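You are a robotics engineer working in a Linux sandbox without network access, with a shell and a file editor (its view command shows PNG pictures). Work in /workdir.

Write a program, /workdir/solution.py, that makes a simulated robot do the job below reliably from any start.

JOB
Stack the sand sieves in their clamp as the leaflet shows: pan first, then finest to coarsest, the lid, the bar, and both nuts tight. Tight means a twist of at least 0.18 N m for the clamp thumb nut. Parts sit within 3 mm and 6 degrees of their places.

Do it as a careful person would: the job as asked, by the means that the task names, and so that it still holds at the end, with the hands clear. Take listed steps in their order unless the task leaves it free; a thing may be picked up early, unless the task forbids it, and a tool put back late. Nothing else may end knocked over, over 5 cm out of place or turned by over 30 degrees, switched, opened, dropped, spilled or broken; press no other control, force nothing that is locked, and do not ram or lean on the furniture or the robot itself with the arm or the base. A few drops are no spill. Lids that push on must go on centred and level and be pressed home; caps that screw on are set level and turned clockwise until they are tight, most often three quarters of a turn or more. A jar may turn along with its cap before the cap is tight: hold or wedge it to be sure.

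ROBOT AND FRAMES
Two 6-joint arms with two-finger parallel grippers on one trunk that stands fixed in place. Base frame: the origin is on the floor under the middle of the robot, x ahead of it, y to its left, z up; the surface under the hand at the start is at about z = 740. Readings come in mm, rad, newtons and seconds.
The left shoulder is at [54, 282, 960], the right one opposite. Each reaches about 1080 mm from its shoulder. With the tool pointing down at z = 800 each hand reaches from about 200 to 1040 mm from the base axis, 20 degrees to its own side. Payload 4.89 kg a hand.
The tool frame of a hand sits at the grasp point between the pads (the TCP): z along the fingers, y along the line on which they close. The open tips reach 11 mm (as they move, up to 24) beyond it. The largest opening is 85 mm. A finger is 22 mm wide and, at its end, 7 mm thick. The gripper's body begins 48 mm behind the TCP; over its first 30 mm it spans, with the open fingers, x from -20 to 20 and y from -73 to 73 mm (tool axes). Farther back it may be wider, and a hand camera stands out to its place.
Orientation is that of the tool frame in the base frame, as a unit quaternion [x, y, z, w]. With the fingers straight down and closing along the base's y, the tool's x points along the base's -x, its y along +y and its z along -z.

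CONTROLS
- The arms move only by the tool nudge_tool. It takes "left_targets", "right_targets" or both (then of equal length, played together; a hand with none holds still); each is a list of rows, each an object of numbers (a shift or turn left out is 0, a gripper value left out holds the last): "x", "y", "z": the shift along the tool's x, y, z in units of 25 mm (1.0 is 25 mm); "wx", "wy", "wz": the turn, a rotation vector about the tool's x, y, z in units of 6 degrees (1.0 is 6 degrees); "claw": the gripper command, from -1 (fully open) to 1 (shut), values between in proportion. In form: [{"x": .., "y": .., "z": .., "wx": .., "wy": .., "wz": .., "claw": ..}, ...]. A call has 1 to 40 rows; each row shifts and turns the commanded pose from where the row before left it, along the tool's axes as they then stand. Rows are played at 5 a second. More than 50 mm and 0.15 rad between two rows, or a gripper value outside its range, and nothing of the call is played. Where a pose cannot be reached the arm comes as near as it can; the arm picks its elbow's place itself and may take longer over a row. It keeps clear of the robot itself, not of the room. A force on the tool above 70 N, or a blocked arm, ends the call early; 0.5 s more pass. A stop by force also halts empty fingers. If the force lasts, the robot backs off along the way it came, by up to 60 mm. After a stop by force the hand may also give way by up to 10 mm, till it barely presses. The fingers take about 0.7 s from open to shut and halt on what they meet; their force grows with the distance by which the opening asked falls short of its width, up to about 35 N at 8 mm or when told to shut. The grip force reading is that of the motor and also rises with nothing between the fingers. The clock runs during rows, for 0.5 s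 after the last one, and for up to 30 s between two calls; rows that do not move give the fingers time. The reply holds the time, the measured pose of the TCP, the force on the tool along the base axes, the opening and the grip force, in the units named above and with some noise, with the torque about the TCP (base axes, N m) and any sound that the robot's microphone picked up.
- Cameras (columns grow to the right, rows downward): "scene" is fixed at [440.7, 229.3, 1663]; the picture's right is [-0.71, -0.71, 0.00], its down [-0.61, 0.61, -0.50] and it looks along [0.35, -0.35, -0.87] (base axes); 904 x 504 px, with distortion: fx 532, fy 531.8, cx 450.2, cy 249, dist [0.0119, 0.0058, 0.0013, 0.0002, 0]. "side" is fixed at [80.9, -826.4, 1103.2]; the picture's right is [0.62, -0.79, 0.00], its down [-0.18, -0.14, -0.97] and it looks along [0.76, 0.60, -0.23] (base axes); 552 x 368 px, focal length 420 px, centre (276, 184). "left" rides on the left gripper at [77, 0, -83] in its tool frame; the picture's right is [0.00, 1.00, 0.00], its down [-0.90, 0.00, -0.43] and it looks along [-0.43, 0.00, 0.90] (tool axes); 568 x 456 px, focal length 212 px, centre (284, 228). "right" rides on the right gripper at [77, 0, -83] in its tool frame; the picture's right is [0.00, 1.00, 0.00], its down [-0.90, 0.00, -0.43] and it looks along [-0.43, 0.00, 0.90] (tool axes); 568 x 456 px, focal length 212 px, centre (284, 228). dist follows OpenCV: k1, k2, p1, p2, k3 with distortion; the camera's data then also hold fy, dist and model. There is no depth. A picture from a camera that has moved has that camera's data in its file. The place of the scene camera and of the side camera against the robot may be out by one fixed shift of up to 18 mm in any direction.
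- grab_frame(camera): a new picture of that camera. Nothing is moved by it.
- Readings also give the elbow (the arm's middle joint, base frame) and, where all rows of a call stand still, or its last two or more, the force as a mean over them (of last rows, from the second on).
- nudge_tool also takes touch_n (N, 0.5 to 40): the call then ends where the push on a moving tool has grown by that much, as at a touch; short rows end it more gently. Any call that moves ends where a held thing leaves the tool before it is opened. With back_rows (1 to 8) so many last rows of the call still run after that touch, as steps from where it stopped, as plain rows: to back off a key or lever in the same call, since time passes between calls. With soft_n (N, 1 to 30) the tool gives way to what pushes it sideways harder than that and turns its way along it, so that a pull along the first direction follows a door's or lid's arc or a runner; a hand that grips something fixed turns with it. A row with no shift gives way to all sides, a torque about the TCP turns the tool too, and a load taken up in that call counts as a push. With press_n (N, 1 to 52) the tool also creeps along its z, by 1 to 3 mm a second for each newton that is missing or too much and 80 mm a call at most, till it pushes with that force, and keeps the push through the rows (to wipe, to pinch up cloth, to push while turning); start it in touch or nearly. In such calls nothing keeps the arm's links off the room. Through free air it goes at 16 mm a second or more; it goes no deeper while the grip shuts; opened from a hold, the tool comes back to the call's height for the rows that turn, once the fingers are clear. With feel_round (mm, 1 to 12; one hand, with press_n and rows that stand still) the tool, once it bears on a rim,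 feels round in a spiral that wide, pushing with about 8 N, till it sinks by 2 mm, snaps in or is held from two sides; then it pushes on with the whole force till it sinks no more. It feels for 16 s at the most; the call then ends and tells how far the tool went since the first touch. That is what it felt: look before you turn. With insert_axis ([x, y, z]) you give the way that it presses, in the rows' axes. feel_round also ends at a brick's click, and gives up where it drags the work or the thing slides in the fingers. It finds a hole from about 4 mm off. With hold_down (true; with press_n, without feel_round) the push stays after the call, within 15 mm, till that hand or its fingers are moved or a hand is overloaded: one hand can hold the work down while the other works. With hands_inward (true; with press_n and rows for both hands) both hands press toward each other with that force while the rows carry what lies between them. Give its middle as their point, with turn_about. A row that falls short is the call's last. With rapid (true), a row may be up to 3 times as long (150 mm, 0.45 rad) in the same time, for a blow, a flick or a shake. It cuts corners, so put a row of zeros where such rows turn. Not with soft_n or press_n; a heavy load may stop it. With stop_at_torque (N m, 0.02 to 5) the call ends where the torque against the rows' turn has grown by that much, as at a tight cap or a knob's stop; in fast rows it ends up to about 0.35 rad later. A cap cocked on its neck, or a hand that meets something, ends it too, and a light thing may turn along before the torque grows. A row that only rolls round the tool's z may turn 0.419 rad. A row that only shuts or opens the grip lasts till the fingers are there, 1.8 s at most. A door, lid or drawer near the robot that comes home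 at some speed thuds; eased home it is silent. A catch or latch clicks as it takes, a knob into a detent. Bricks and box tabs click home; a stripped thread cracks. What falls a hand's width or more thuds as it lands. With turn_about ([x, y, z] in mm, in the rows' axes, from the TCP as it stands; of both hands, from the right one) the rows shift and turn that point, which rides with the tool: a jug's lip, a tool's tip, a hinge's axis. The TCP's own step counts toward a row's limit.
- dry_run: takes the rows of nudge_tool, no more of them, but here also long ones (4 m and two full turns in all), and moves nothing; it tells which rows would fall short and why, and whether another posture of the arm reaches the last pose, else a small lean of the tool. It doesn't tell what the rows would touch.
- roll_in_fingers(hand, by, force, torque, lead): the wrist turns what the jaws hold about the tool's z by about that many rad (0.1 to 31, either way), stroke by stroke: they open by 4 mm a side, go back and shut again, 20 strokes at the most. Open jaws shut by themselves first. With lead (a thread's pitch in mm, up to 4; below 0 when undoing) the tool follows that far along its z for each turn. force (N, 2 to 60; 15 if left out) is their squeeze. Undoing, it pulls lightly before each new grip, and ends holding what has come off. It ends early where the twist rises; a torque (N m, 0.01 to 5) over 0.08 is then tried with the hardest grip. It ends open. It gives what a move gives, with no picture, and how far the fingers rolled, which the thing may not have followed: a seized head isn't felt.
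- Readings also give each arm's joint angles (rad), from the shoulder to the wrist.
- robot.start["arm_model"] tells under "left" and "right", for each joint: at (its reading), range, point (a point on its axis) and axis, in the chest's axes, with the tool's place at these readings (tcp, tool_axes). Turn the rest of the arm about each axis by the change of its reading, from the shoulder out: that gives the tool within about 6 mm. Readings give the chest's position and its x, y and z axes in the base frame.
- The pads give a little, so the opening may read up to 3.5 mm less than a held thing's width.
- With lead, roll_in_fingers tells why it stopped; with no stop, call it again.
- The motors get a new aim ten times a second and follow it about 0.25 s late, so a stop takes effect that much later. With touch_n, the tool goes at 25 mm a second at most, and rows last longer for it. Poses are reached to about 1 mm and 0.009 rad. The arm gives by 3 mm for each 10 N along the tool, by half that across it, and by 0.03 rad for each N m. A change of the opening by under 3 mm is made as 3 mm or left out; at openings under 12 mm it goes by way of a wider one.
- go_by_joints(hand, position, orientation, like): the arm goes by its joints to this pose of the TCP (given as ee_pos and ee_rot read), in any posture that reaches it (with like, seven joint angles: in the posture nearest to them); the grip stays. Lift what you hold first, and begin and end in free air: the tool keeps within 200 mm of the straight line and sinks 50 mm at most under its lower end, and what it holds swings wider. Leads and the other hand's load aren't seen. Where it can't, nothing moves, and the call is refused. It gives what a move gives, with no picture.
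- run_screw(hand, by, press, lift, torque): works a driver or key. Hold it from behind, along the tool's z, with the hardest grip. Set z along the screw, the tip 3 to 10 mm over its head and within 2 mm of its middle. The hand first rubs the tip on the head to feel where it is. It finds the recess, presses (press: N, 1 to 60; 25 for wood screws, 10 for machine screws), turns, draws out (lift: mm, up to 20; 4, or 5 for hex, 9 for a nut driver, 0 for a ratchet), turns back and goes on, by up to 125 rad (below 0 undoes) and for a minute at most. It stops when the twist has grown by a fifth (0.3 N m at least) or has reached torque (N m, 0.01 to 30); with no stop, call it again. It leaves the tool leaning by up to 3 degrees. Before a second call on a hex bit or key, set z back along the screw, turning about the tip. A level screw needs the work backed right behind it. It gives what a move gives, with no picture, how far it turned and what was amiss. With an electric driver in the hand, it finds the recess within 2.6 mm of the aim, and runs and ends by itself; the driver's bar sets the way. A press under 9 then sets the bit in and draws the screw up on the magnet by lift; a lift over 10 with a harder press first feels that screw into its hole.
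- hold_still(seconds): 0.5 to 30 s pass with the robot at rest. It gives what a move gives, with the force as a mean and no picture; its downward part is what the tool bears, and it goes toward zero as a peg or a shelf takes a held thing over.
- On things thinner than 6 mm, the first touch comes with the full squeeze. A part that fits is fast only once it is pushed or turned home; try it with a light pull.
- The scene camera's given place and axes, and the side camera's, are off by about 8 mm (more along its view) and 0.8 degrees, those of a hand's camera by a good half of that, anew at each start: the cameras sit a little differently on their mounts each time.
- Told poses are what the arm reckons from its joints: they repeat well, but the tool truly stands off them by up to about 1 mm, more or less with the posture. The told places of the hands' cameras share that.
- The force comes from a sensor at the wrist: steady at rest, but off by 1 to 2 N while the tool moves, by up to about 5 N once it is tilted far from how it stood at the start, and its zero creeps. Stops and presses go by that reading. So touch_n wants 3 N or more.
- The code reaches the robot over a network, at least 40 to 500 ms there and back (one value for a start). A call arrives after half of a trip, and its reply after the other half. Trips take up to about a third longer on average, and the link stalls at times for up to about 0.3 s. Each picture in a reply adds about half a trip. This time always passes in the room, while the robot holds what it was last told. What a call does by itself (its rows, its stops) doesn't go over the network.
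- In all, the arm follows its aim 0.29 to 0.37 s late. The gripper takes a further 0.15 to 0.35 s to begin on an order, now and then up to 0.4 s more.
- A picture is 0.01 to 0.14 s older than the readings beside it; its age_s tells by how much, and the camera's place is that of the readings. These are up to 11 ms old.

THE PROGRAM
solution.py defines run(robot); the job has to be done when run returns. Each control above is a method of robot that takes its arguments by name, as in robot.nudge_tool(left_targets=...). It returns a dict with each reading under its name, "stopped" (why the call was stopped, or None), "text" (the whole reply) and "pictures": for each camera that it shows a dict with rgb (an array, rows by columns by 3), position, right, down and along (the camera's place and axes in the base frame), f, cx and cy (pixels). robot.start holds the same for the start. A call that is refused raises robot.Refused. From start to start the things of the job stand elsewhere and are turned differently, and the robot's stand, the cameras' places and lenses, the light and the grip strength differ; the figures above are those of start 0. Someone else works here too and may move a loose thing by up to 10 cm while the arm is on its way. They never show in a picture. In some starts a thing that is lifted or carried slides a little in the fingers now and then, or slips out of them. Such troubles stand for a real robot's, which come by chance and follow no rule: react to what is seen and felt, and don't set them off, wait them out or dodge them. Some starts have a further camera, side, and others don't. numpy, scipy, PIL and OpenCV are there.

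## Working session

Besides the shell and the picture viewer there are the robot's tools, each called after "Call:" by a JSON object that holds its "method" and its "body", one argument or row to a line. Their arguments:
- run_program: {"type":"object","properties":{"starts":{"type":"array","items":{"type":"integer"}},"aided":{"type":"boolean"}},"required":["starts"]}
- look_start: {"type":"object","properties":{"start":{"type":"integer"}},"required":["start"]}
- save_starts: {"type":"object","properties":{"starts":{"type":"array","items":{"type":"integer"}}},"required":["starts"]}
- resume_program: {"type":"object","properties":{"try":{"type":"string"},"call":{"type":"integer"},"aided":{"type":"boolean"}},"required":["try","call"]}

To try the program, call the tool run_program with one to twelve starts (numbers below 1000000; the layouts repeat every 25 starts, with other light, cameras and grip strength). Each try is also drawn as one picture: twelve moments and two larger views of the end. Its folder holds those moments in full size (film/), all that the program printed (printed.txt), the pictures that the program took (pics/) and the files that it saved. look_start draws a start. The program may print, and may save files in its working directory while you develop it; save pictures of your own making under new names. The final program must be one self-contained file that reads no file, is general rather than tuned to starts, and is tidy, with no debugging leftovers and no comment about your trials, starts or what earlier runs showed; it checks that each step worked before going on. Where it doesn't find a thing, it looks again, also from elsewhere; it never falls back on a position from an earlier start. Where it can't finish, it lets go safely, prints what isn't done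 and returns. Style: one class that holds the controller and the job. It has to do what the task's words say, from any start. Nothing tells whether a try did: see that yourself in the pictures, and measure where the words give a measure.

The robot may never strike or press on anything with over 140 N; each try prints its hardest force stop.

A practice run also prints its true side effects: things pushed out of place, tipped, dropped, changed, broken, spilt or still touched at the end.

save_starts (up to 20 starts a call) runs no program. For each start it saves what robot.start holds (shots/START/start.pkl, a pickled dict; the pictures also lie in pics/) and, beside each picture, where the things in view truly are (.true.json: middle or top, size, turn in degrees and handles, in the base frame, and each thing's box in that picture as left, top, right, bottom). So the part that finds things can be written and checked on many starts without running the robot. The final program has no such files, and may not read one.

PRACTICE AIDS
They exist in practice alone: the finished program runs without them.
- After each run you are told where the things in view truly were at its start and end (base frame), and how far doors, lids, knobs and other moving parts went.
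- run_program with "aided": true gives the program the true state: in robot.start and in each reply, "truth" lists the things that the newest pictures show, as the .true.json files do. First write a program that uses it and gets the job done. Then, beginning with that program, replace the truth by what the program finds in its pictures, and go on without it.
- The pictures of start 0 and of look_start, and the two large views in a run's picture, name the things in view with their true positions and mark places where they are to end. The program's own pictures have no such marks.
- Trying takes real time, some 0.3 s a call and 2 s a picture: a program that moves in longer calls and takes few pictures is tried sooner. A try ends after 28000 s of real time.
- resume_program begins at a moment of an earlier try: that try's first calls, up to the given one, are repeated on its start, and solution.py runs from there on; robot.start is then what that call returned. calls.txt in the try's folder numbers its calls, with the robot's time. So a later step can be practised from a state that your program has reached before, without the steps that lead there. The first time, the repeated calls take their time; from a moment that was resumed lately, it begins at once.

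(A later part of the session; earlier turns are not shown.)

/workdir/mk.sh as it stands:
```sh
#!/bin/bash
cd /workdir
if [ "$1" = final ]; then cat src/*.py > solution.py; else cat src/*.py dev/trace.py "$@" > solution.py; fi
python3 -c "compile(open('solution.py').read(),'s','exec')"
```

Call:
{"method": "run_program", "body": {
  "starts": [74,35,41,44],
  "aided": true
}}

```text
start 74: the program ran to its end; ended at 87 s after 37 calls; force stops 0; side effects: none; picture: runs/049_start74/film.png
truly, at the start (base frame, mm): sieve clamp middle [908.0, -206.0, 841.0], turned 104.0 degrees; catch pan middle [757.0, -428.0, 757.0], turned -65.0 degrees; blue sieve middle [949.0, 15.0, 757.0], turned 1.0 degrees; green sieve middle [714.0, -597.0, 757.0], turned -1.0 degrees; yellow sieve middle [792.0, 85.0, 757.0], turned 81.0 degrees; red sieve middle [961.0, -475.0, 757.0], turned 25.0 degrees; sieve lid middle [701.0, -56.0, 753.0], turned -20.0 degrees; clamp bar middle [703.0, -186.0, 757.0], turned 166.0 degrees; clamp thumb nut middle [853.0, 198.0, 747.0], turned -53.0 degrees; clamp thumb nut middle [808.0, -583.0, 747.0], turned -175.0 degrees
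truly, at the end (base frame, mm): sieve clamp middle [873.0, -213.0, 841.0], turned 104.0 degrees; catch pan middle [757.0, -428.0, 757.0], turned -65.0 degrees; blue sieve middle [949.0, 15.0, 757.0], turned 1.0 degrees; green sieve middle [714.0, -597.0, 757.0], turned -1.0 degrees; yellow sieve middle [792.0, 85.0, 757.0], turned 81.0 degrees; red sieve middle [961.0, -475.0, 757.0], turned 25.0 degrees; sieve lid middle [701.0, -56.0, 753.0], turned -20.0 degrees; clamp bar middle [703.0, -186.0, 757.0], turned 166.0 degrees; clamp thumb nut middle [853.0, 198.0, 747.0], turned -53.0 degrees; clamp thumb nut middle [808.0, -583.0, 747.0], turned -175.0 degrees; sieve leaflet middle [1157.0, -206.0, 873.0], turned -90.0 degrees

start 35: the program ran to its end; ended at 94 s after 37 calls; force stops 0; side effects: none; picture: runs/049_start35/film.png
truly, at the start (base frame, mm): sieve clamp middle [921.0, -237.0, 841.0], turned -87.0 degrees; catch pan middle [758.0, -430.0, 757.0], turned 134.0 degrees; blue sieve middle [947.0, 30.0, 757.0], turned -120.0 degrees; green sieve middle [853.0, -632.0, 757.0], turned -28.0 degrees; yellow sieve middle [751.0, 186.0, 757.0], turned -158.0 degrees; red sieve middle [965.0, -436.0, 757.0], turned -18.0 degrees; sieve lid middle [773.0, -26.0, 753.0], turned 62.0 degrees; clamp bar middle [767.0, -242.0, 757.0], turned -53.0 degrees; clamp thumb nut middle [948.0, 181.0, 747.0], turned -170.0 degrees; clamp thumb nut middle [964.0, -543.0, 747.0], turned -126.0 degrees
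truly, at the end (base frame, mm): sieve clamp middle [887.0, -244.0, 841.0], turned -87.0 degrees; catch pan middle [758.0, -430.0, 757.0], turned 134.0 degrees; blue sieve middle [947.0, 30.0, 757.0], turned -120.0 degrees; green sieve middle [853.0, -632.0, 757.0], turned -28.0 degrees; yellow sieve middle [751.0, 186.0, 757.0], turned -158.0 degrees; red sieve middle [965.0, -436.0, 757.0], turned -18.0 degrees; sieve lid middle [773.0, -26.0, 753.0], turned 62.0 degrees; clamp bar middle [767.0, -242.0, 757.0], turned -53.0 degrees; clamp thumb nut middle [948.0, 181.0, 747.0], turned -170.0 degrees; clamp thumb nut middle [964.0, -543.0, 747.0], turned -126.0 degrees; sieve leaflet middle [1235.0, -156.0, 873.0], turned -88.0 degrees

start 41: the program ran to its end; ended at 96 s after 37 calls; force stops 0; side effects: none; picture: runs/049_start41/film.png
truly, at the start (base frame, mm): sieve clamp middle [913.0, -143.0, 841.0], turned 86.0 degrees; catch pan middle [707.0, -370.0, 757.0], turned -12.0 degrees; blue sieve middle [950.0, 58.0, 757.0], turned -90.0 degrees; green sieve middle [950.0, -554.0, 757.0], turned -88.0 degrees; yellow sieve middle [750.0, 283.0, 757.0], turned -14.0 degrees; red sieve middle [898.0, -364.0, 757.0], turned -13.0 degrees; sieve lid middle [746.0, 58.0, 753.0], turned 148.0 degrees; clamp bar middle [742.0, -133.0, 757.0], turned -101.0 degrees; clamp thumb nut middle [881.0, 191.0, 747.0], turned -142.0 degrees; clamp thumb nut middle [820.0, -518.0, 747.0], turned -21.0 degrees
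truly, at the end (base frame, mm): sieve clamp middle [879.0, -153.0, 841.0], turned 86.0 degrees; catch pan middle [707.0, -370.0, 757.0], turned -12.0 degrees; blue sieve middle [950.0, 58.0, 757.0], turned -90.0 degrees; green sieve middle [950.0, -554.0, 757.0], turned -88.0 degrees; yellow sieve middle [750.0, 283.0, 757.0], turned -14.0 degrees; red sieve middle [898.0, -364.0, 757.0], turned -13.0 degrees; sieve lid middle [746.0, 58.0, 753.0], turned 148.0 degrees; clamp bar middle [742.0, -133.0, 757.0], turned -101.0 degrees; clamp thumb nut middle [881.0, 191.0, 747.0], turned -142.0 degrees; clamp thumb nut middle [820.0, -518.0, 747.0], turned -21.0 degrees; sieve leaflet middle [1179.0, -91.0, 873.0], turned -93.0 degrees

start 44: the program ran to its end; ended at 80 s after 37 calls; force stops 0; side effects: none; picture: runs/049_start44/film.png
truly, at the start (base frame, mm): sieve clamp middle [920.0, -240.0, 841.0], turned 75.0 degrees; catch pan middle [702.0, -484.0, 757.0], turned 123.0 degrees; blue sieve middle [886.0, -15.0, 757.0], turned -62.0 degrees; green sieve middle [764.0, -700.0, 757.0], turned 163.0 degrees; yellow sieve middle [724.0, 107.0, 757.0], turned -149.0 degrees; red sieve middle [866.0, -436.0, 757.0], turned 96.0 degrees; sieve lid middle [725.0, -78.0, 753.0], turned 142.0 degrees; clamp bar middle [741.0, -271.0, 757.0], turned 97.0 degrees; clamp thumb nut middle [885.0, 120.0, 747.0], turned -83.0 degrees; clamp thumb nut middle [817.0, -576.0, 747.0], turned 169.0 degrees
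truly, at the end (base frame, mm): sieve clamp middle [884.0, -248.0, 841.0], turned 76.0 degrees; catch pan middle [702.0, -484.0, 757.0], turned 123.0 degrees; blue sieve middle [886.0, -15.0, 757.0], turned -62.0 degrees; green sieve middle [764.0, -700.0, 757.0], turned 163.0 degrees; yellow sieve middle [724.0, 107.0, 757.0], turned -149.0 degrees; red sieve middle [866.0, -436.0, 757.0], turned 96.0 degrees; sieve lid middle [725.0, -78.0, 753.0], turned 142.0 degrees; clamp bar middle [741.0, -271.0, 757.0], turned 97.0 degrees; clamp thumb nut middle [885.0, 120.0, 747.0], turned -83.0 degrees; clamp thumb nut middle [817.0, -576.0, 747.0], turned 169.0 degrees; sieve leaflet middle [1164.0, -146.0, 873.0], turned -86.0 degrees
```

```bash
cd /workdir; for f in runs/049*/log.txt; do echo $f; grep -v "register\|see watch" $f | cut -c1-130; done
```

```text
runs/049_start35/log.txt
[26 t55 p11] in reach True
[26 t55 p11] DRAW right [-34.2, -7.3, 0.0] [921.9, -236.6, 740.0]
[30 t76 p12]      at [894.0, -242.3, 798.2] [0.8, -0.1, 0.0]
[31 t79 p12]      at [895.4, -240.7, 779.8] [1.0, -0.1, -0.2]
[32 t81 p12]      at [888.6, -242.6, 780.1] [1.0, 0.2, 0.0]
[33 t82 p12]      at [888.7, -242.7, 776.3] [0.9, 0.2, 0.3]
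[34 t88 p12]      at [848.1, -250.7, 778.6] [18.7, 5.6, 3.9]
[35 t90 p12]      at [850.7, -250.4, 780.9] [0.8, 0.2, -0.4]
[36 t94 p12]      at [851.0, -251.2, 987.2] [0.7, -0.1, -0.5]
[37 t94 p13]    drawn [887.2, -243.8, 740.0] 92.6 lean 10 yaw 0 err [0.0, 0.0, -0.0] tilt 0/0
runs/049_start41/log.txt
[26 t56 p11] in reach True
[26 t56 p11] DRAW right [-33.3, -10.8, 0.0] [911.9, -143.3, 740.0]
[30 t77 p12]      at [885.5, -151.0, 798.7] [0.8, 0.2, -0.4]
[31 t80 p12]      at [885.7, -150.4, 780.9] [0.1, -0.1, 0.0]
[32 t82 p12]      at [879.4, -151.3, 780.3] [0.2, 0.4, -0.1]
[33 t84 p12]      at [879.7, -151.4, 776.3] [0.3, -0.1, 0.0]
[34 t89 p12]      at [840.9, -163.7, 779.2] [17.9, 5.9, 1.8]
[35 t92 p12]      at [842.1, -164.0, 782.1] [0.1, -0.1, -0.6]
[36 t95 p12]      at [843.6, -163.8, 988.1] [0.5, -0.3, -0.6]
[37 t95 p13]    drawn [878.2, -152.8, 740.0] 85.5 lean 10 yaw -10 err [-1.0, 0.0, -0.0] tilt 0/0
runs/049_start44/log.txt
[26 t46 p11] in reach True
[26 t46 p11] DRAW right [-34.3, -7.2, 0.0] [918.7, -239.8, 740.0]
[30 t64 p12]      at [894.0, -244.5, 799.0] [-0.5, 0.2, 0.1]
[31 t67 p12]      at [894.5, -243.9, 780.2] [-0.3, -0.1, 0.2]
[32 t69 p12]      at [888.2, -246.2, 778.3] [0.2, -0.1, -0.2]
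[33 t70 p12]      at [888.2, -246.1, 774.7] [-0.3, 0.2, 2.3]
[34 t76 p12]      at [848.6, -253.3, 776.3] [17.8, 5.6, 1.5]
[35 t77 p12]      at [850.4, -253.3, 779.6] [0.0, -0.2, -0.6]
[36 t80 p12]      at [850.2, -253.5, 986.1] [0.0, -0.3, -0.6]
[37 t80 p13]    drawn [883.6, -247.5, 740.0] 75.9 lean 0 yaw 50 err [-0.0, 1.0, -0.0] tilt 0/0
runs/049_start74/log.txt
[26 t50 p11] in reach False
[26 t50 p11] DRAW right [-33.9, -8.6, 0.0] [907.5, -205.9, 740.0]
[30 t69 p12]      at [883.8, -211.9, 800.6] [0.4, 0.7, -0.2]
[31 t73 p12]      at [883.6, -211.8, 778.7] [0.5, 0.7, 0.3]
[32 t74 p12]      at [878.2, -212.9, 778.8] [0.4, 0.4, 0.1]
[33 t76 p12]      at [878.1, -213.1, 774.8] [0.1, 0.3, 1.0]
[34 t81 p12]      at [837.7, -224.7, 777.0] [18.4, 3.4, 2.1]
[35 t84 p12]      at [839.3, -223.9, 781.0] [0.0, -0.2, -0.8]
[36 t87 p12]      at [839.4, -223.6, 986.9] [0.6, 0.2, -0.5]
[37 t87 p13]    drawn [872.5, -213.2, 740.0] 104.1 lean 0 yaw -30 err [-0.0, -0.0, -0.0] tilt 0/0
```

```bash
cd /workdir && ./mk.sh final && awk 'length>120' src/*.py; grep -n "truth\|pickle\|open(" solution.py; wc solution.py; ls src; python -m pyflakes solution.py 2>&1 | head
```

```text
 1508  9586 80040 solution.py
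a_head.py
b_motion.py
c_vision.py
d_job.py
e_nuts.py
python3.13: No module named pyflakes
```

Call:
{"method": "run_program", "body": {
  "starts": [8024,8043,8050,8077,8103,8129,8155,8181,8208,8234,8260,8286]
}}

```text
start 8024: the program ran to its end; ended at 955 s after 475 calls; force stops 0; side effects: none; picture: runs/050_start8024/film.png
truly, at the start (base frame, mm): sieve clamp middle [908.0, -206.0, 841.0], turned 104.0 degrees; catch pan middle [757.0, -428.0, 757.0], turned -65.0 degrees; blue sieve middle [949.0, 15.0, 757.0], turned 1.0 degrees; green sieve middle [714.0, -597.0, 757.0], turned -1.0 degrees; yellow sieve middle [792.0, 85.0, 757.0], turned 81.0 degrees; red sieve middle [961.0, -475.0, 757.0], turned 25.0 degrees; sieve lid middle [701.0, -56.0, 753.0], turned -20.0 degrees; clamp bar middle [703.0, -186.0, 757.0], turned 166.0 degrees; clamp thumb nut middle [853.0, 198.0, 747.0], turned -53.0 degrees; clamp thumb nut middle [808.0, -583.0, 747.0], turned -175.0 degrees
truly, at the end (base frame, mm): sieve clamp middle [873.0, -213.0, 841.0], turned 104.0 degrees; catch pan middle [873.0, -212.0, 769.0], turned -115.0 degrees; blue sieve middle [873.0, -212.0, 796.0], turned -31.0 degrees; green sieve middle [873.0, -212.0, 823.0], turned -43.0 degrees; yellow sieve middle [873.0, -212.0, 850.0], turned -9.0 degrees; red sieve middle [872.0, -213.0, 877.0], turned 23.0 degrees; sieve lid middle [872.0, -213.0, 900.0], turned -52.0 degrees; clamp bar middle [873.0, -213.0, 914.0], turned 104.0 degrees; clamp thumb nut middle [892.0, -285.0, 938.0], turned -123.0 degrees; clamp thumb nut middle [855.0, -141.0, 938.0], turned 129.0 degrees
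The sieves are stacked, and both nuts held against a twist of 0.22 N m.

start 8043: the program ran to its end; ended at 1048 s after 481 calls; force stops 0; side effects: none; picture: runs/050_start8043/film.png
truly, at the start (base frame, mm): sieve clamp middle [887.0, -342.0, 841.0], turned 4.0 degrees; catch pan middle [676.0, -486.0, 757.0], turned 36.0 degrees; blue sieve middle [797.0, -92.0, 757.0], turned -72.0 degrees; green sieve middle [698.0, -729.0, 757.0], turned 143.0 degrees; yellow sieve middle [955.0, 57.0, 757.0], turned 72.0 degrees; red sieve middle [916.0, -575.0, 757.0], turned 161.0 degrees; sieve lid middle [623.0, -72.0, 753.0], turned -57.0 degrees; clamp bar middle [730.0, -297.0, 757.0], turned -77.0 degrees; clamp thumb nut middle [937.0, -200.0, 747.0], turned -136.0 degrees; clamp thumb nut middle [779.0, -604.0, 747.0], turned -34.0 degrees
truly, at the end (base frame, mm): sieve clamp middle [887.0, -342.0, 841.0], turned 4.0 degrees; catch pan middle [887.0, -342.0, 769.0], turned 51.0 degrees; blue sieve middle [887.0, -341.0, 796.0], turned -86.0 degrees; green sieve middle [887.0, -342.0, 823.0], turned 173.0 degrees; yellow sieve middle [887.0, -342.0, 850.0], turned -15.0 degrees; red sieve middle [887.0, -342.0, 877.0], turned 177.0 degrees; sieve lid middle [888.0, -342.0, 900.0], turned -72.0 degrees; clamp bar middle [887.0, -342.0, 914.0], turned 4.0 degrees; clamp thumb nut middle [961.0, -336.0, 938.0], turned -147.0 degrees; clamp thumb nut middle [813.0, -348.0, 938.0], turned -46.0 degrees
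The sieves are stacked, and both nuts held against a twist of 0.22 N m.

start 8050: the program ran to its end; ended at 1075 s after 468 calls; force stops 0; side effects: none; picture: runs/050_start8050/film.png
truly, at the start (base frame, mm): sieve clamp middle [865.0, -200.0, 841.0], turned -90.0 degrees; catch pan middle [722.0, -262.0, 757.0], turned 5.0 degrees; blue sieve middle [883.0, -27.0, 757.0], turned 89.0 degrees; green sieve middle [898.0, -658.0, 757.0], turned 59.0 degrees; yellow sieve middle [757.0, 136.0, 757.0], turned -60.0 degrees; red sieve middle [985.0, -386.0, 757.0], turned 164.0 degrees; sieve lid middle [719.0, -80.0, 753.0], turned 82.0 degrees; clamp bar middle [977.0, -62.0, 757.0], turned 85.0 degrees; clamp thumb nut middle [915.0, 125.0, 747.0], turned -102.0 degrees; clamp thumb nut middle [884.0, -390.0, 747.0], turned 132.0 degrees
truly, at the end (base frame, mm): sieve clamp middle [865.0, -201.0, 841.0], turned -90.0 degrees; catch pan middle [865.0, -201.0, 769.0], turned 95.0 degrees; blue sieve middle [864.0, -200.0, 796.0], turned 118.0 degrees; green sieve middle [864.0, -201.0, 823.0], turned 164.0 degrees; yellow sieve middle [864.0, -201.0, 850.0], turned -40.0 degrees; red sieve middle [864.0, -201.0, 877.0], turned 174.0 degrees; sieve lid middle [865.0, -201.0, 900.0], turned 107.0 degrees; clamp bar middle [864.0, -200.0, 914.0], turned -90.0 degrees; clamp thumb nut middle [865.0, -127.0, 938.0], turned 153.0 degrees; clamp thumb nut middle [865.0, -275.0, 938.0], turned 44.0 degrees
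The sieves are stacked, and both nuts held against a twist of 0.22 N m.

start 8077: the program ran to its end; ended at 956 s after 511 calls; force stops 0; side effects: none; picture: runs/050_start8077/film.png
truly, at the start (base frame, mm): sieve clamp middle [855.0, -223.0, 841.0], turned 0.0 degrees; catch pan middle [758.0, -610.0, 757.0], turned -46.0 degrees; blue sieve middle [913.0, 197.0, 757.0], turned -162.0 degrees; green sieve middle [785.0, -406.0, 757.0], turned -178.0 degrees; yellow sieve middle [908.0, -16.0, 757.0], turned 88.0 degrees; red sieve middle [966.0, -666.0, 757.0], turned -166.0 degrees; sieve lid middle [756.0, -5.0, 753.0], turned 124.0 degrees; clamp bar middle [672.0, -364.0, 757.0], turned 97.0 degrees; clamp thumb nut middle [801.0, 233.0, 747.0], turned 3.0 degrees; clamp thumb nut middle [890.0, -522.0, 747.0], turned -17.0 degrees
truly, at the end (base frame, mm): sieve clamp middle [855.0, -223.0, 841.0], turned 0.0 degrees; catch pan middle [855.0, -223.0, 769.0], turned -17.0 degrees; blue sieve middle [855.0, -223.0, 796.0], turned 156.0 degrees; green sieve middle [855.0, -223.0, 823.0], turned -177.0 degrees; yellow sieve middle [855.0, -223.0, 850.0], turned 147.0 degrees; red sieve middle [855.0, -223.0, 877.0], turned -140.0 degrees; sieve lid middle [854.0, -223.0, 900.0], turned 109.0 degrees; clamp bar middle [855.0, -223.0, 914.0], turned -180.0 degrees; clamp thumb nut middle [929.0, -223.0, 938.0], turned -121.0 degrees; clamp thumb nut middle [781.0, -223.0, 938.0], turned -59.0 degrees
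The sieves are stacked, and both nuts held against a twist of 0.22 N m.

start 8103: the program ran to its end; ended at 1079 s after 483 calls; force stops 0; side effects: none; picture: runs/050_start8103/film.png
truly, at the start (base frame, mm): sieve clamp middle [765.0, -236.0, 841.0], turned -98.0 degrees; catch pan middle [692.0, -456.0, 757.0], turned -74.0 degrees; blue sieve middle [832.0, -29.0, 757.0], turned -63.0 degrees; green sieve middle [717.0, -627.0, 757.0], turned 14.0 degrees; yellow sieve middle [694.0, 244.0, 757.0], turned -85.0 degrees; red sieve middle [872.0, -564.0, 757.0], turned -135.0 degrees; sieve lid middle [678.0, 52.0, 753.0], turned -77.0 degrees; clamp bar middle [637.0, -185.0, 757.0], turned 101.0 degrees; clamp thumb nut middle [819.0, 100.0, 747.0], turned -1.0 degrees; clamp thumb nut middle [921.0, -398.0, 747.0], turned 60.0 degrees
truly, at the end (base frame, mm): sieve clamp middle [765.0, -236.0, 841.0], turned -98.0 degrees; catch pan middle [764.0, -236.0, 769.0], turned 20.0 degrees; blue sieve middle [765.0, -236.0, 796.0], turned -58.0 degrees; green sieve middle [764.0, -236.0, 823.0], turned 124.0 degrees; yellow sieve middle [765.0, -236.0, 850.0], turned -6.0 degrees; red sieve middle [765.0, -236.0, 877.0], turned -69.0 degrees; sieve lid middle [766.0, -236.0, 900.0], turned -74.0 degrees; clamp bar middle [765.0, -237.0, 914.0], turned -98.0 degrees; clamp thumb nut middle [775.0, -163.0, 938.0], turned -166.0 degrees; clamp thumb nut middle [754.0, -309.0, 938.0], turned -8.0 degrees
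The sieves are stacked, and both nuts held against a twist of 0.22 N m.

start 8129: the program ran to its end; ended at 1185 s after 539 calls; force stops 0; side effects: none; picture: runs/050_start8129/film.png
truly, at the start (base frame, mm): sieve clamp middle [883.0, -267.0, 841.0], turned 102.0 degrees; catch pan middle [692.0, -505.0, 757.0], turned 91.0 degrees; blue sieve middle [819.0, -14.0, 757.0], turned -165.0 degrees; green sieve middle [743.0, -680.0, 757.0], turned -92.0 degrees; yellow sieve middle [731.0, 192.0, 757.0], turned -36.0 degrees; red sieve middle [901.0, -466.0, 757.0], turned 118.0 degrees; sieve lid middle [663.0, -85.0, 753.0], turned 160.0 degrees; clamp bar middle [693.0, -285.0, 757.0], turned -70.0 degrees; clamp thumb nut middle [885.0, 109.0, 747.0], turned -129.0 degrees; clamp thumb nut middle [962.0, -586.0, 747.0], turned 157.0 degrees
truly, at the end (base frame, mm): sieve clamp middle [883.0, -267.0, 841.0], turned 102.0 degrees; catch pan middle [884.0, -267.0, 769.0], turned -158.0 degrees; blue sieve middle [884.0, -267.0, 796.0], turned -79.0 degrees; green sieve middle [884.0, -266.0, 823.0], turned 49.0 degrees; yellow sieve middle [884.0, -267.0, 850.0], turned -107.0 degrees; red sieve middle [883.0, -267.0, 877.0], turned 101.0 degrees; sieve lid middle [883.0, -267.0, 900.0], turned 115.0 degrees; clamp bar middle [883.0, -267.0, 914.0], turned 101.0 degrees; clamp thumb nut middle [869.0, -194.0, 938.0], turned 146.0 degrees; clamp thumb nut middle [898.0, -339.0, 938.0], turned 86.0 degrees
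The sieves are stacked, and both nuts held against a twist of 0.22 N m.

start 8155: the program ran to its end; ended at 986 s after 458 calls; force stops 0; side effects: none; picture: runs/050_start8155/film.png
truly, at the start (base frame, mm): sieve clamp middle [856.0, -112.0, 841.0], turned 80.0 degrees; catch pan middle [782.0, -339.0, 757.0], turned -104.0 degrees; blue sieve middle [709.0, 246.0, 757.0], turned 137.0 degrees; green sieve middle [784.0, -593.0, 757.0], turned 102.0 degrees; yellow sieve middle [934.0, 248.0, 757.0], turned -48.0 degrees; red sieve middle [975.0, -337.0, 757.0], turned -16.0 degrees; sieve lid middle [751.0, 86.0, 753.0], turned -69.0 degrees; clamp bar middle [665.0, -137.0, 757.0], turned 104.0 degrees; clamp thumb nut middle [623.0, 4.0, 747.0], turned 146.0 degrees; clamp thumb nut middle [674.0, -358.0, 747.0], turned -85.0 degrees
truly, at the end (base frame, mm): sieve clamp middle [856.0, -112.0, 841.0], turned 80.0 degrees; catch pan middle [856.0, -112.0, 769.0], turned -24.0 degrees; blue sieve middle [856.0, -112.0, 796.0], turned 148.0 degrees; green sieve middle [856.0, -112.0, 823.0], turned -163.0 degrees; yellow sieve middle [856.0, -111.0, 850.0], turned -108.0 degrees; red sieve middle [856.0, -111.0, 877.0], turned -34.0 degrees; sieve lid middle [856.0, -112.0, 900.0], turned -59.0 degrees; clamp bar middle [856.0, -112.0, 914.0], turned 79.0 degrees; clamp thumb nut middle [870.0, -39.0, 938.0], turned 54.0 degrees; clamp thumb nut middle [843.0, -184.0, 938.0], turned -172.0 degrees
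The sieves are stacked, and both nuts held against a twist of 0.22 N m.

start 8181: the program ran to its end; ended at 1040 s after 498 calls; force stops 0; side effects: none; picture: runs/050_start8181/film.png
truly, at the start (base frame, mm): sieve clamp middle [888.0, -162.0, 841.0], turned 131.0 degrees; catch pan middle [744.0, -404.0, 757.0], turned 80.0 degrees; blue sieve middle [898.0, 67.0, 757.0], turned -56.0 degrees; green sieve middle [735.0, -586.0, 757.0], turned 112.0 degrees; yellow sieve middle [713.0, 95.0, 757.0], turned 99.0 degrees; red sieve middle [911.0, -369.0, 757.0], turned -145.0 degrees; sieve lid middle [1063.0, 209.0, 753.0], turned 31.0 degrees; clamp bar middle [696.0, -182.0, 757.0], turned -110.0 degrees; clamp thumb nut middle [768.0, -7.0, 747.0], turned 169.0 degrees; clamp thumb nut middle [842.0, -554.0, 747.0], turned 31.0 degrees
truly, at the end (base frame, mm): sieve clamp middle [888.0, -162.0, 841.0], turned 131.0 degrees; catch pan middle [888.0, -163.0, 769.0], turned 45.0 degrees; blue sieve middle [888.0, -162.0, 796.0], turned -48.0 degrees; green sieve middle [888.0, -162.0, 823.0], turned 86.0 degrees; yellow sieve middle [887.0, -163.0, 850.0], turned 20.0 degrees; red sieve middle [887.0, -163.0, 877.0], turned -151.0 degrees; sieve lid middle [888.0, -162.0, 900.0], turned 1.0 degrees; clamp bar middle [887.0, -162.0, 914.0], turned 131.0 degrees; clamp thumb nut middle [840.0, -106.0, 938.0], turned 135.0 degrees; clamp thumb nut middle [936.0, -219.0, 938.0], turned -17.0 degrees
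The sieves are stacked, and both nuts held against a twist of 0.22 N m.

start 8208: the program ran to its end; ended at 942 s after 474 calls; force stops 0; side effects: none; picture: runs/050_start8208/film.png
truly, at the start (base frame, mm): sieve clamp middle [834.0, -194.0, 841.0], turned -83.0 degrees; catch pan middle [677.0, -392.0, 757.0], turned 90.0 degrees; blue sieve middle [867.0, 157.0, 757.0], turned 101.0 degrees; green sieve middle [705.0, -597.0, 757.0], turned -91.0 degrees; yellow sieve middle [708.0, 211.0, 757.0], turned 44.0 degrees; red sieve middle [882.0, -439.0, 757.0], turned -100.0 degrees; sieve lid middle [680.0, 61.0, 753.0], turned 86.0 degrees; clamp bar middle [717.0, -166.0, 757.0], turned 94.0 degrees; clamp thumb nut middle [802.0, 7.0, 747.0], turned 145.0 degrees; clamp thumb nut middle [828.0, -344.0, 747.0], turned 8.0 degrees
truly, at the end (base frame, mm): sieve clamp middle [834.0, -194.0, 841.0], turned -83.0 degrees; catch pan middle [834.0, -194.0, 769.0], turned 24.0 degrees; blue sieve middle [834.0, -193.0, 796.0], turned 99.0 degrees; green sieve middle [835.0, -194.0, 823.0], turned -136.0 degrees; yellow sieve middle [834.0, -194.0, 850.0], turned -47.0 degrees; red sieve middle [833.0, -194.0, 877.0], turned -127.0 degrees; sieve lid middle [832.0, -194.0, 900.0], turned 27.0 degrees; clamp bar middle [834.0, -193.0, 914.0], turned -83.0 degrees; clamp thumb nut middle [842.0, -267.0, 938.0], turned 45.0 degrees; clamp thumb nut middle [825.0, -120.0, 938.0], turned -30.0 degrees
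The sieves are stacked, and both nuts held against a twist of 0.22 N m.

start 8234: the program ran to its end; ended at 986 s after 499 calls; force stops 0; side effects: none; picture: runs/050_start8234/film.png
truly, at the start (base frame, mm): sieve clamp middle [889.0, -195.0, 841.0], turned -106.0 degrees; catch pan middle [728.0, -489.0, 757.0], turned -30.0 degrees; blue sieve middle [891.0, 55.0, 757.0], turned -69.0 degrees; green sieve middle [912.0, -597.0, 757.0], turned 86.0 degrees; yellow sieve middle [655.0, 149.0, 757.0], turned 8.0 degrees; red sieve middle [902.0, -404.0, 757.0], turned 32.0 degrees; sieve lid middle [654.0, -1.0, 753.0], turned -94.0 degrees; clamp bar middle [696.0, -171.0, 757.0], turned 143.0 degrees; clamp thumb nut middle [758.0, 74.0, 747.0], turned 65.0 degrees; clamp thumb nut middle [709.0, -322.0, 747.0], turned 91.0 degrees
truly, at the end (base frame, mm): sieve clamp middle [889.0, -196.0, 841.0], turned -106.0 degrees; catch pan middle [888.0, -196.0, 769.0], turned 55.0 degrees; blue sieve middle [887.0, -196.0, 796.0], turned -84.0 degrees; green sieve middle [888.0, -195.0, 823.0], turned 165.0 degrees; yellow sieve middle [888.0, -195.0, 850.0], turned 37.0 degrees; red sieve middle [889.0, -195.0, 877.0], turned 71.0 degrees; sieve lid middle [889.0, -196.0, 900.0], turned -94.0 degrees; clamp bar middle [889.0, -196.0, 914.0], turned -106.0 degrees; clamp thumb nut middle [910.0, -125.0, 938.0], turned -14.0 degrees; clamp thumb nut middle [869.0, -267.0, 938.0], turned 57.0 degrees
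The sieves are stacked, and both nuts held against a twist of 0.22 N m.

start 8260: the program ran to its end; ended at 1046 s after 494 calls; force stops 0; side effects: none; picture: runs/050_start8260/film.png
truly, at the start (base frame, mm): sieve clamp middle [921.0, -237.0, 841.0], turned -87.0 degrees; catch pan middle [758.0, -430.0, 757.0], turned 134.0 degrees; blue sieve middle [947.0, 30.0, 757.0], turned -120.0 degrees; green sieve middle [853.0, -632.0, 757.0], turned -28.0 degrees; yellow sieve middle [751.0, 186.0, 757.0], turned -158.0 degrees; red sieve middle [965.0, -436.0, 757.0], turned -18.0 degrees; sieve lid middle [773.0, -26.0, 753.0], turned 62.0 degrees; clamp bar middle [767.0, -242.0, 757.0], turned -53.0 degrees; clamp thumb nut middle [948.0, 181.0, 747.0], turned -170.0 degrees; clamp thumb nut middle [964.0, -543.0, 747.0], turned -126.0 degrees
truly, at the end (base frame, mm): sieve clamp middle [921.0, -236.0, 841.0], turned -87.0 degrees; catch pan middle [921.0, -236.0, 769.0], turned -120.0 degrees; blue sieve middle [922.0, -237.0, 796.0], turned -111.0 degrees; green sieve middle [922.0, -237.0, 823.0], turned 77.0 degrees; yellow sieve middle [921.0, -237.0, 850.0], turned 137.0 degrees; red sieve middle [921.0, -237.0, 877.0], turned -29.0 degrees; sieve lid middle [922.0, -236.0, 900.0], turned 97.0 degrees; clamp bar middle [921.0, -236.0, 914.0], turned 93.0 degrees; clamp thumb nut middle [917.0, -163.0, 938.0], turned 118.0 degrees; clamp thumb nut middle [925.0, -310.0, 938.0], turned -169.0 degrees
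The sieves are stacked, and both nuts held against a twist of 0.22 N m.

start 8286: the program ran to its end; ended at 957 s after 446 calls; force stops 0; side effects: none; picture: runs/050_start8286/film.png
truly, at the start (base frame, mm): sieve clamp middle [841.0, -167.0, 841.0], turned -87.0 degrees; catch pan middle [688.0, -431.0, 757.0], turned 72.0 degrees; blue sieve middle [802.0, 37.0, 757.0], turned 4.0 degrees; green sieve middle [776.0, -621.0, 757.0], turned 4.0 degrees; yellow sieve middle [740.0, 265.0, 757.0], turned -80.0 degrees; red sieve middle [857.0, -435.0, 757.0], turned 48.0 degrees; sieve lid middle [674.0, 94.0, 753.0], turned 83.0 degrees; clamp bar middle [683.0, -139.0, 757.0], turned -68.0 degrees; clamp thumb nut middle [911.0, 47.0, 747.0], turned -161.0 degrees; clamp thumb nut middle [930.0, -560.0, 747.0], turned -102.0 degrees
truly, at the end (base frame, mm): sieve clamp middle [841.0, -167.0, 841.0], turned -87.0 degrees; catch pan middle [841.0, -168.0, 769.0], turned 178.0 degrees; blue sieve middle [840.0, -168.0, 796.0], turned 65.0 degrees; green sieve middle [841.0, -167.0, 823.0], turned 110.0 degrees; yellow sieve middle [841.0, -168.0, 850.0], turned -84.0 degrees; red sieve middle [840.0, -168.0, 877.0], turned 108.0 degrees; sieve lid middle [841.0, -168.0, 900.0], turned 92.0 degrees; clamp bar middle [841.0, -167.0, 914.0], turned 93.0 degrees; clamp thumb nut middle [838.0, -93.0, 938.0], turned 151.0 degrees; clamp thumb nut middle [845.0, -241.0, 938.0], turned -178.0 degrees
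The sieves are stacked, and both nuts held against a twist of 0.22 N m.
```

View /workdir/runs/050_start8024/film.png

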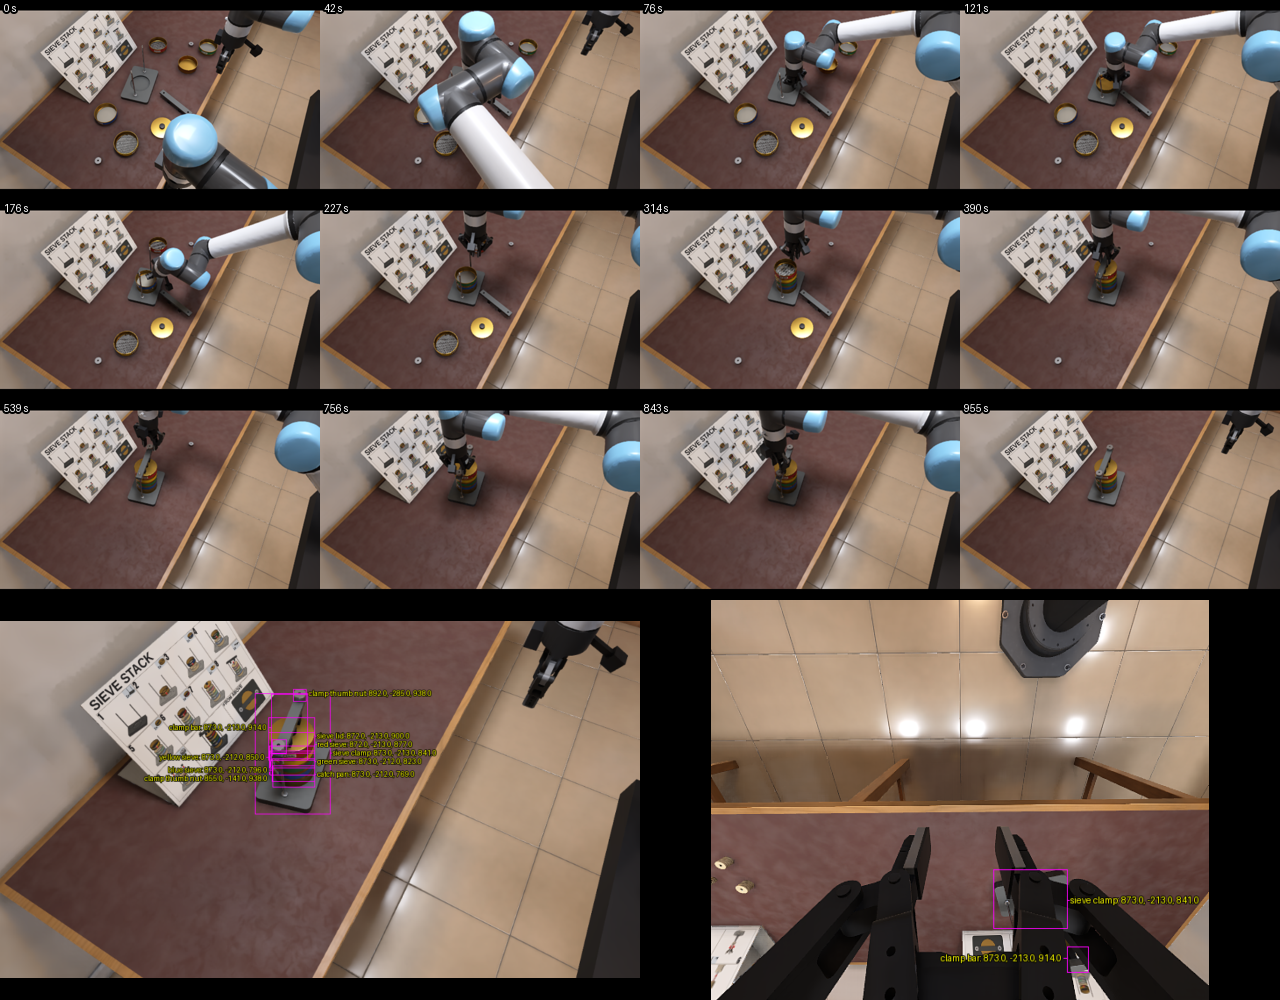

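```bash
cd /workdir && cp solution.py final_v2.py && cp -r src src_v4 && ls runs/050_start8024; head -30 runs/050_start8024/calls.txt; for d in runs/050_*; do echo $d $(grep -ci "left the\|leaves\|slip" $d/calls.txt); done
```

```text
calls.txt
film
film.png
pics
printed.txt
solution.py
1 2.4 s nudge_tool
2 5.1 s nudge_tool
3 5.2 s grab_frame
4 7.6 s nudge_tool
5 7.7 s grab_frame
6 10.3 s nudge_tool
7 10.3 s grab_frame
8 14.3 s nudge_tool
9 14.4 s grab_frame
10 19.6 s nudge_tool
11 19.6 s grab_frame
12 22.9 s nudge_tool
13 22.9 s grab_frame
14 25.9 s nudge_tool
15 28.7 s nudge_tool
16 28.9 s grab_frame
17 30.7 s nudge_tool
18 30.7 s grab_frame
19 32.7 s nudge_tool
20 32.8 s grab_frame
21 37.2 s nudge_tool
22 37.2 s grab_frame
23 42.4 s nudge_tool
24 42.5 s grab_frame
25 45.7 s nudge_tool
26 45.7 s grab_frame
27 52.7 s nudge_tool
28 56.1 s nudge_tool
29 56.2 s grab_frame
30 64.6 s nudge_tool
runs/050_start8024 0
runs/050_start8043 0
runs/050_start8050 0
runs/050_start8077 0
runs/050_start8103 0
runs/050_start8129 0
runs/050_start8155 0
runs/050_start8181 0
runs/050_start8208 0
runs/050_start8234 0
runs/050_start8260 0
runs/050_start8286 0
```

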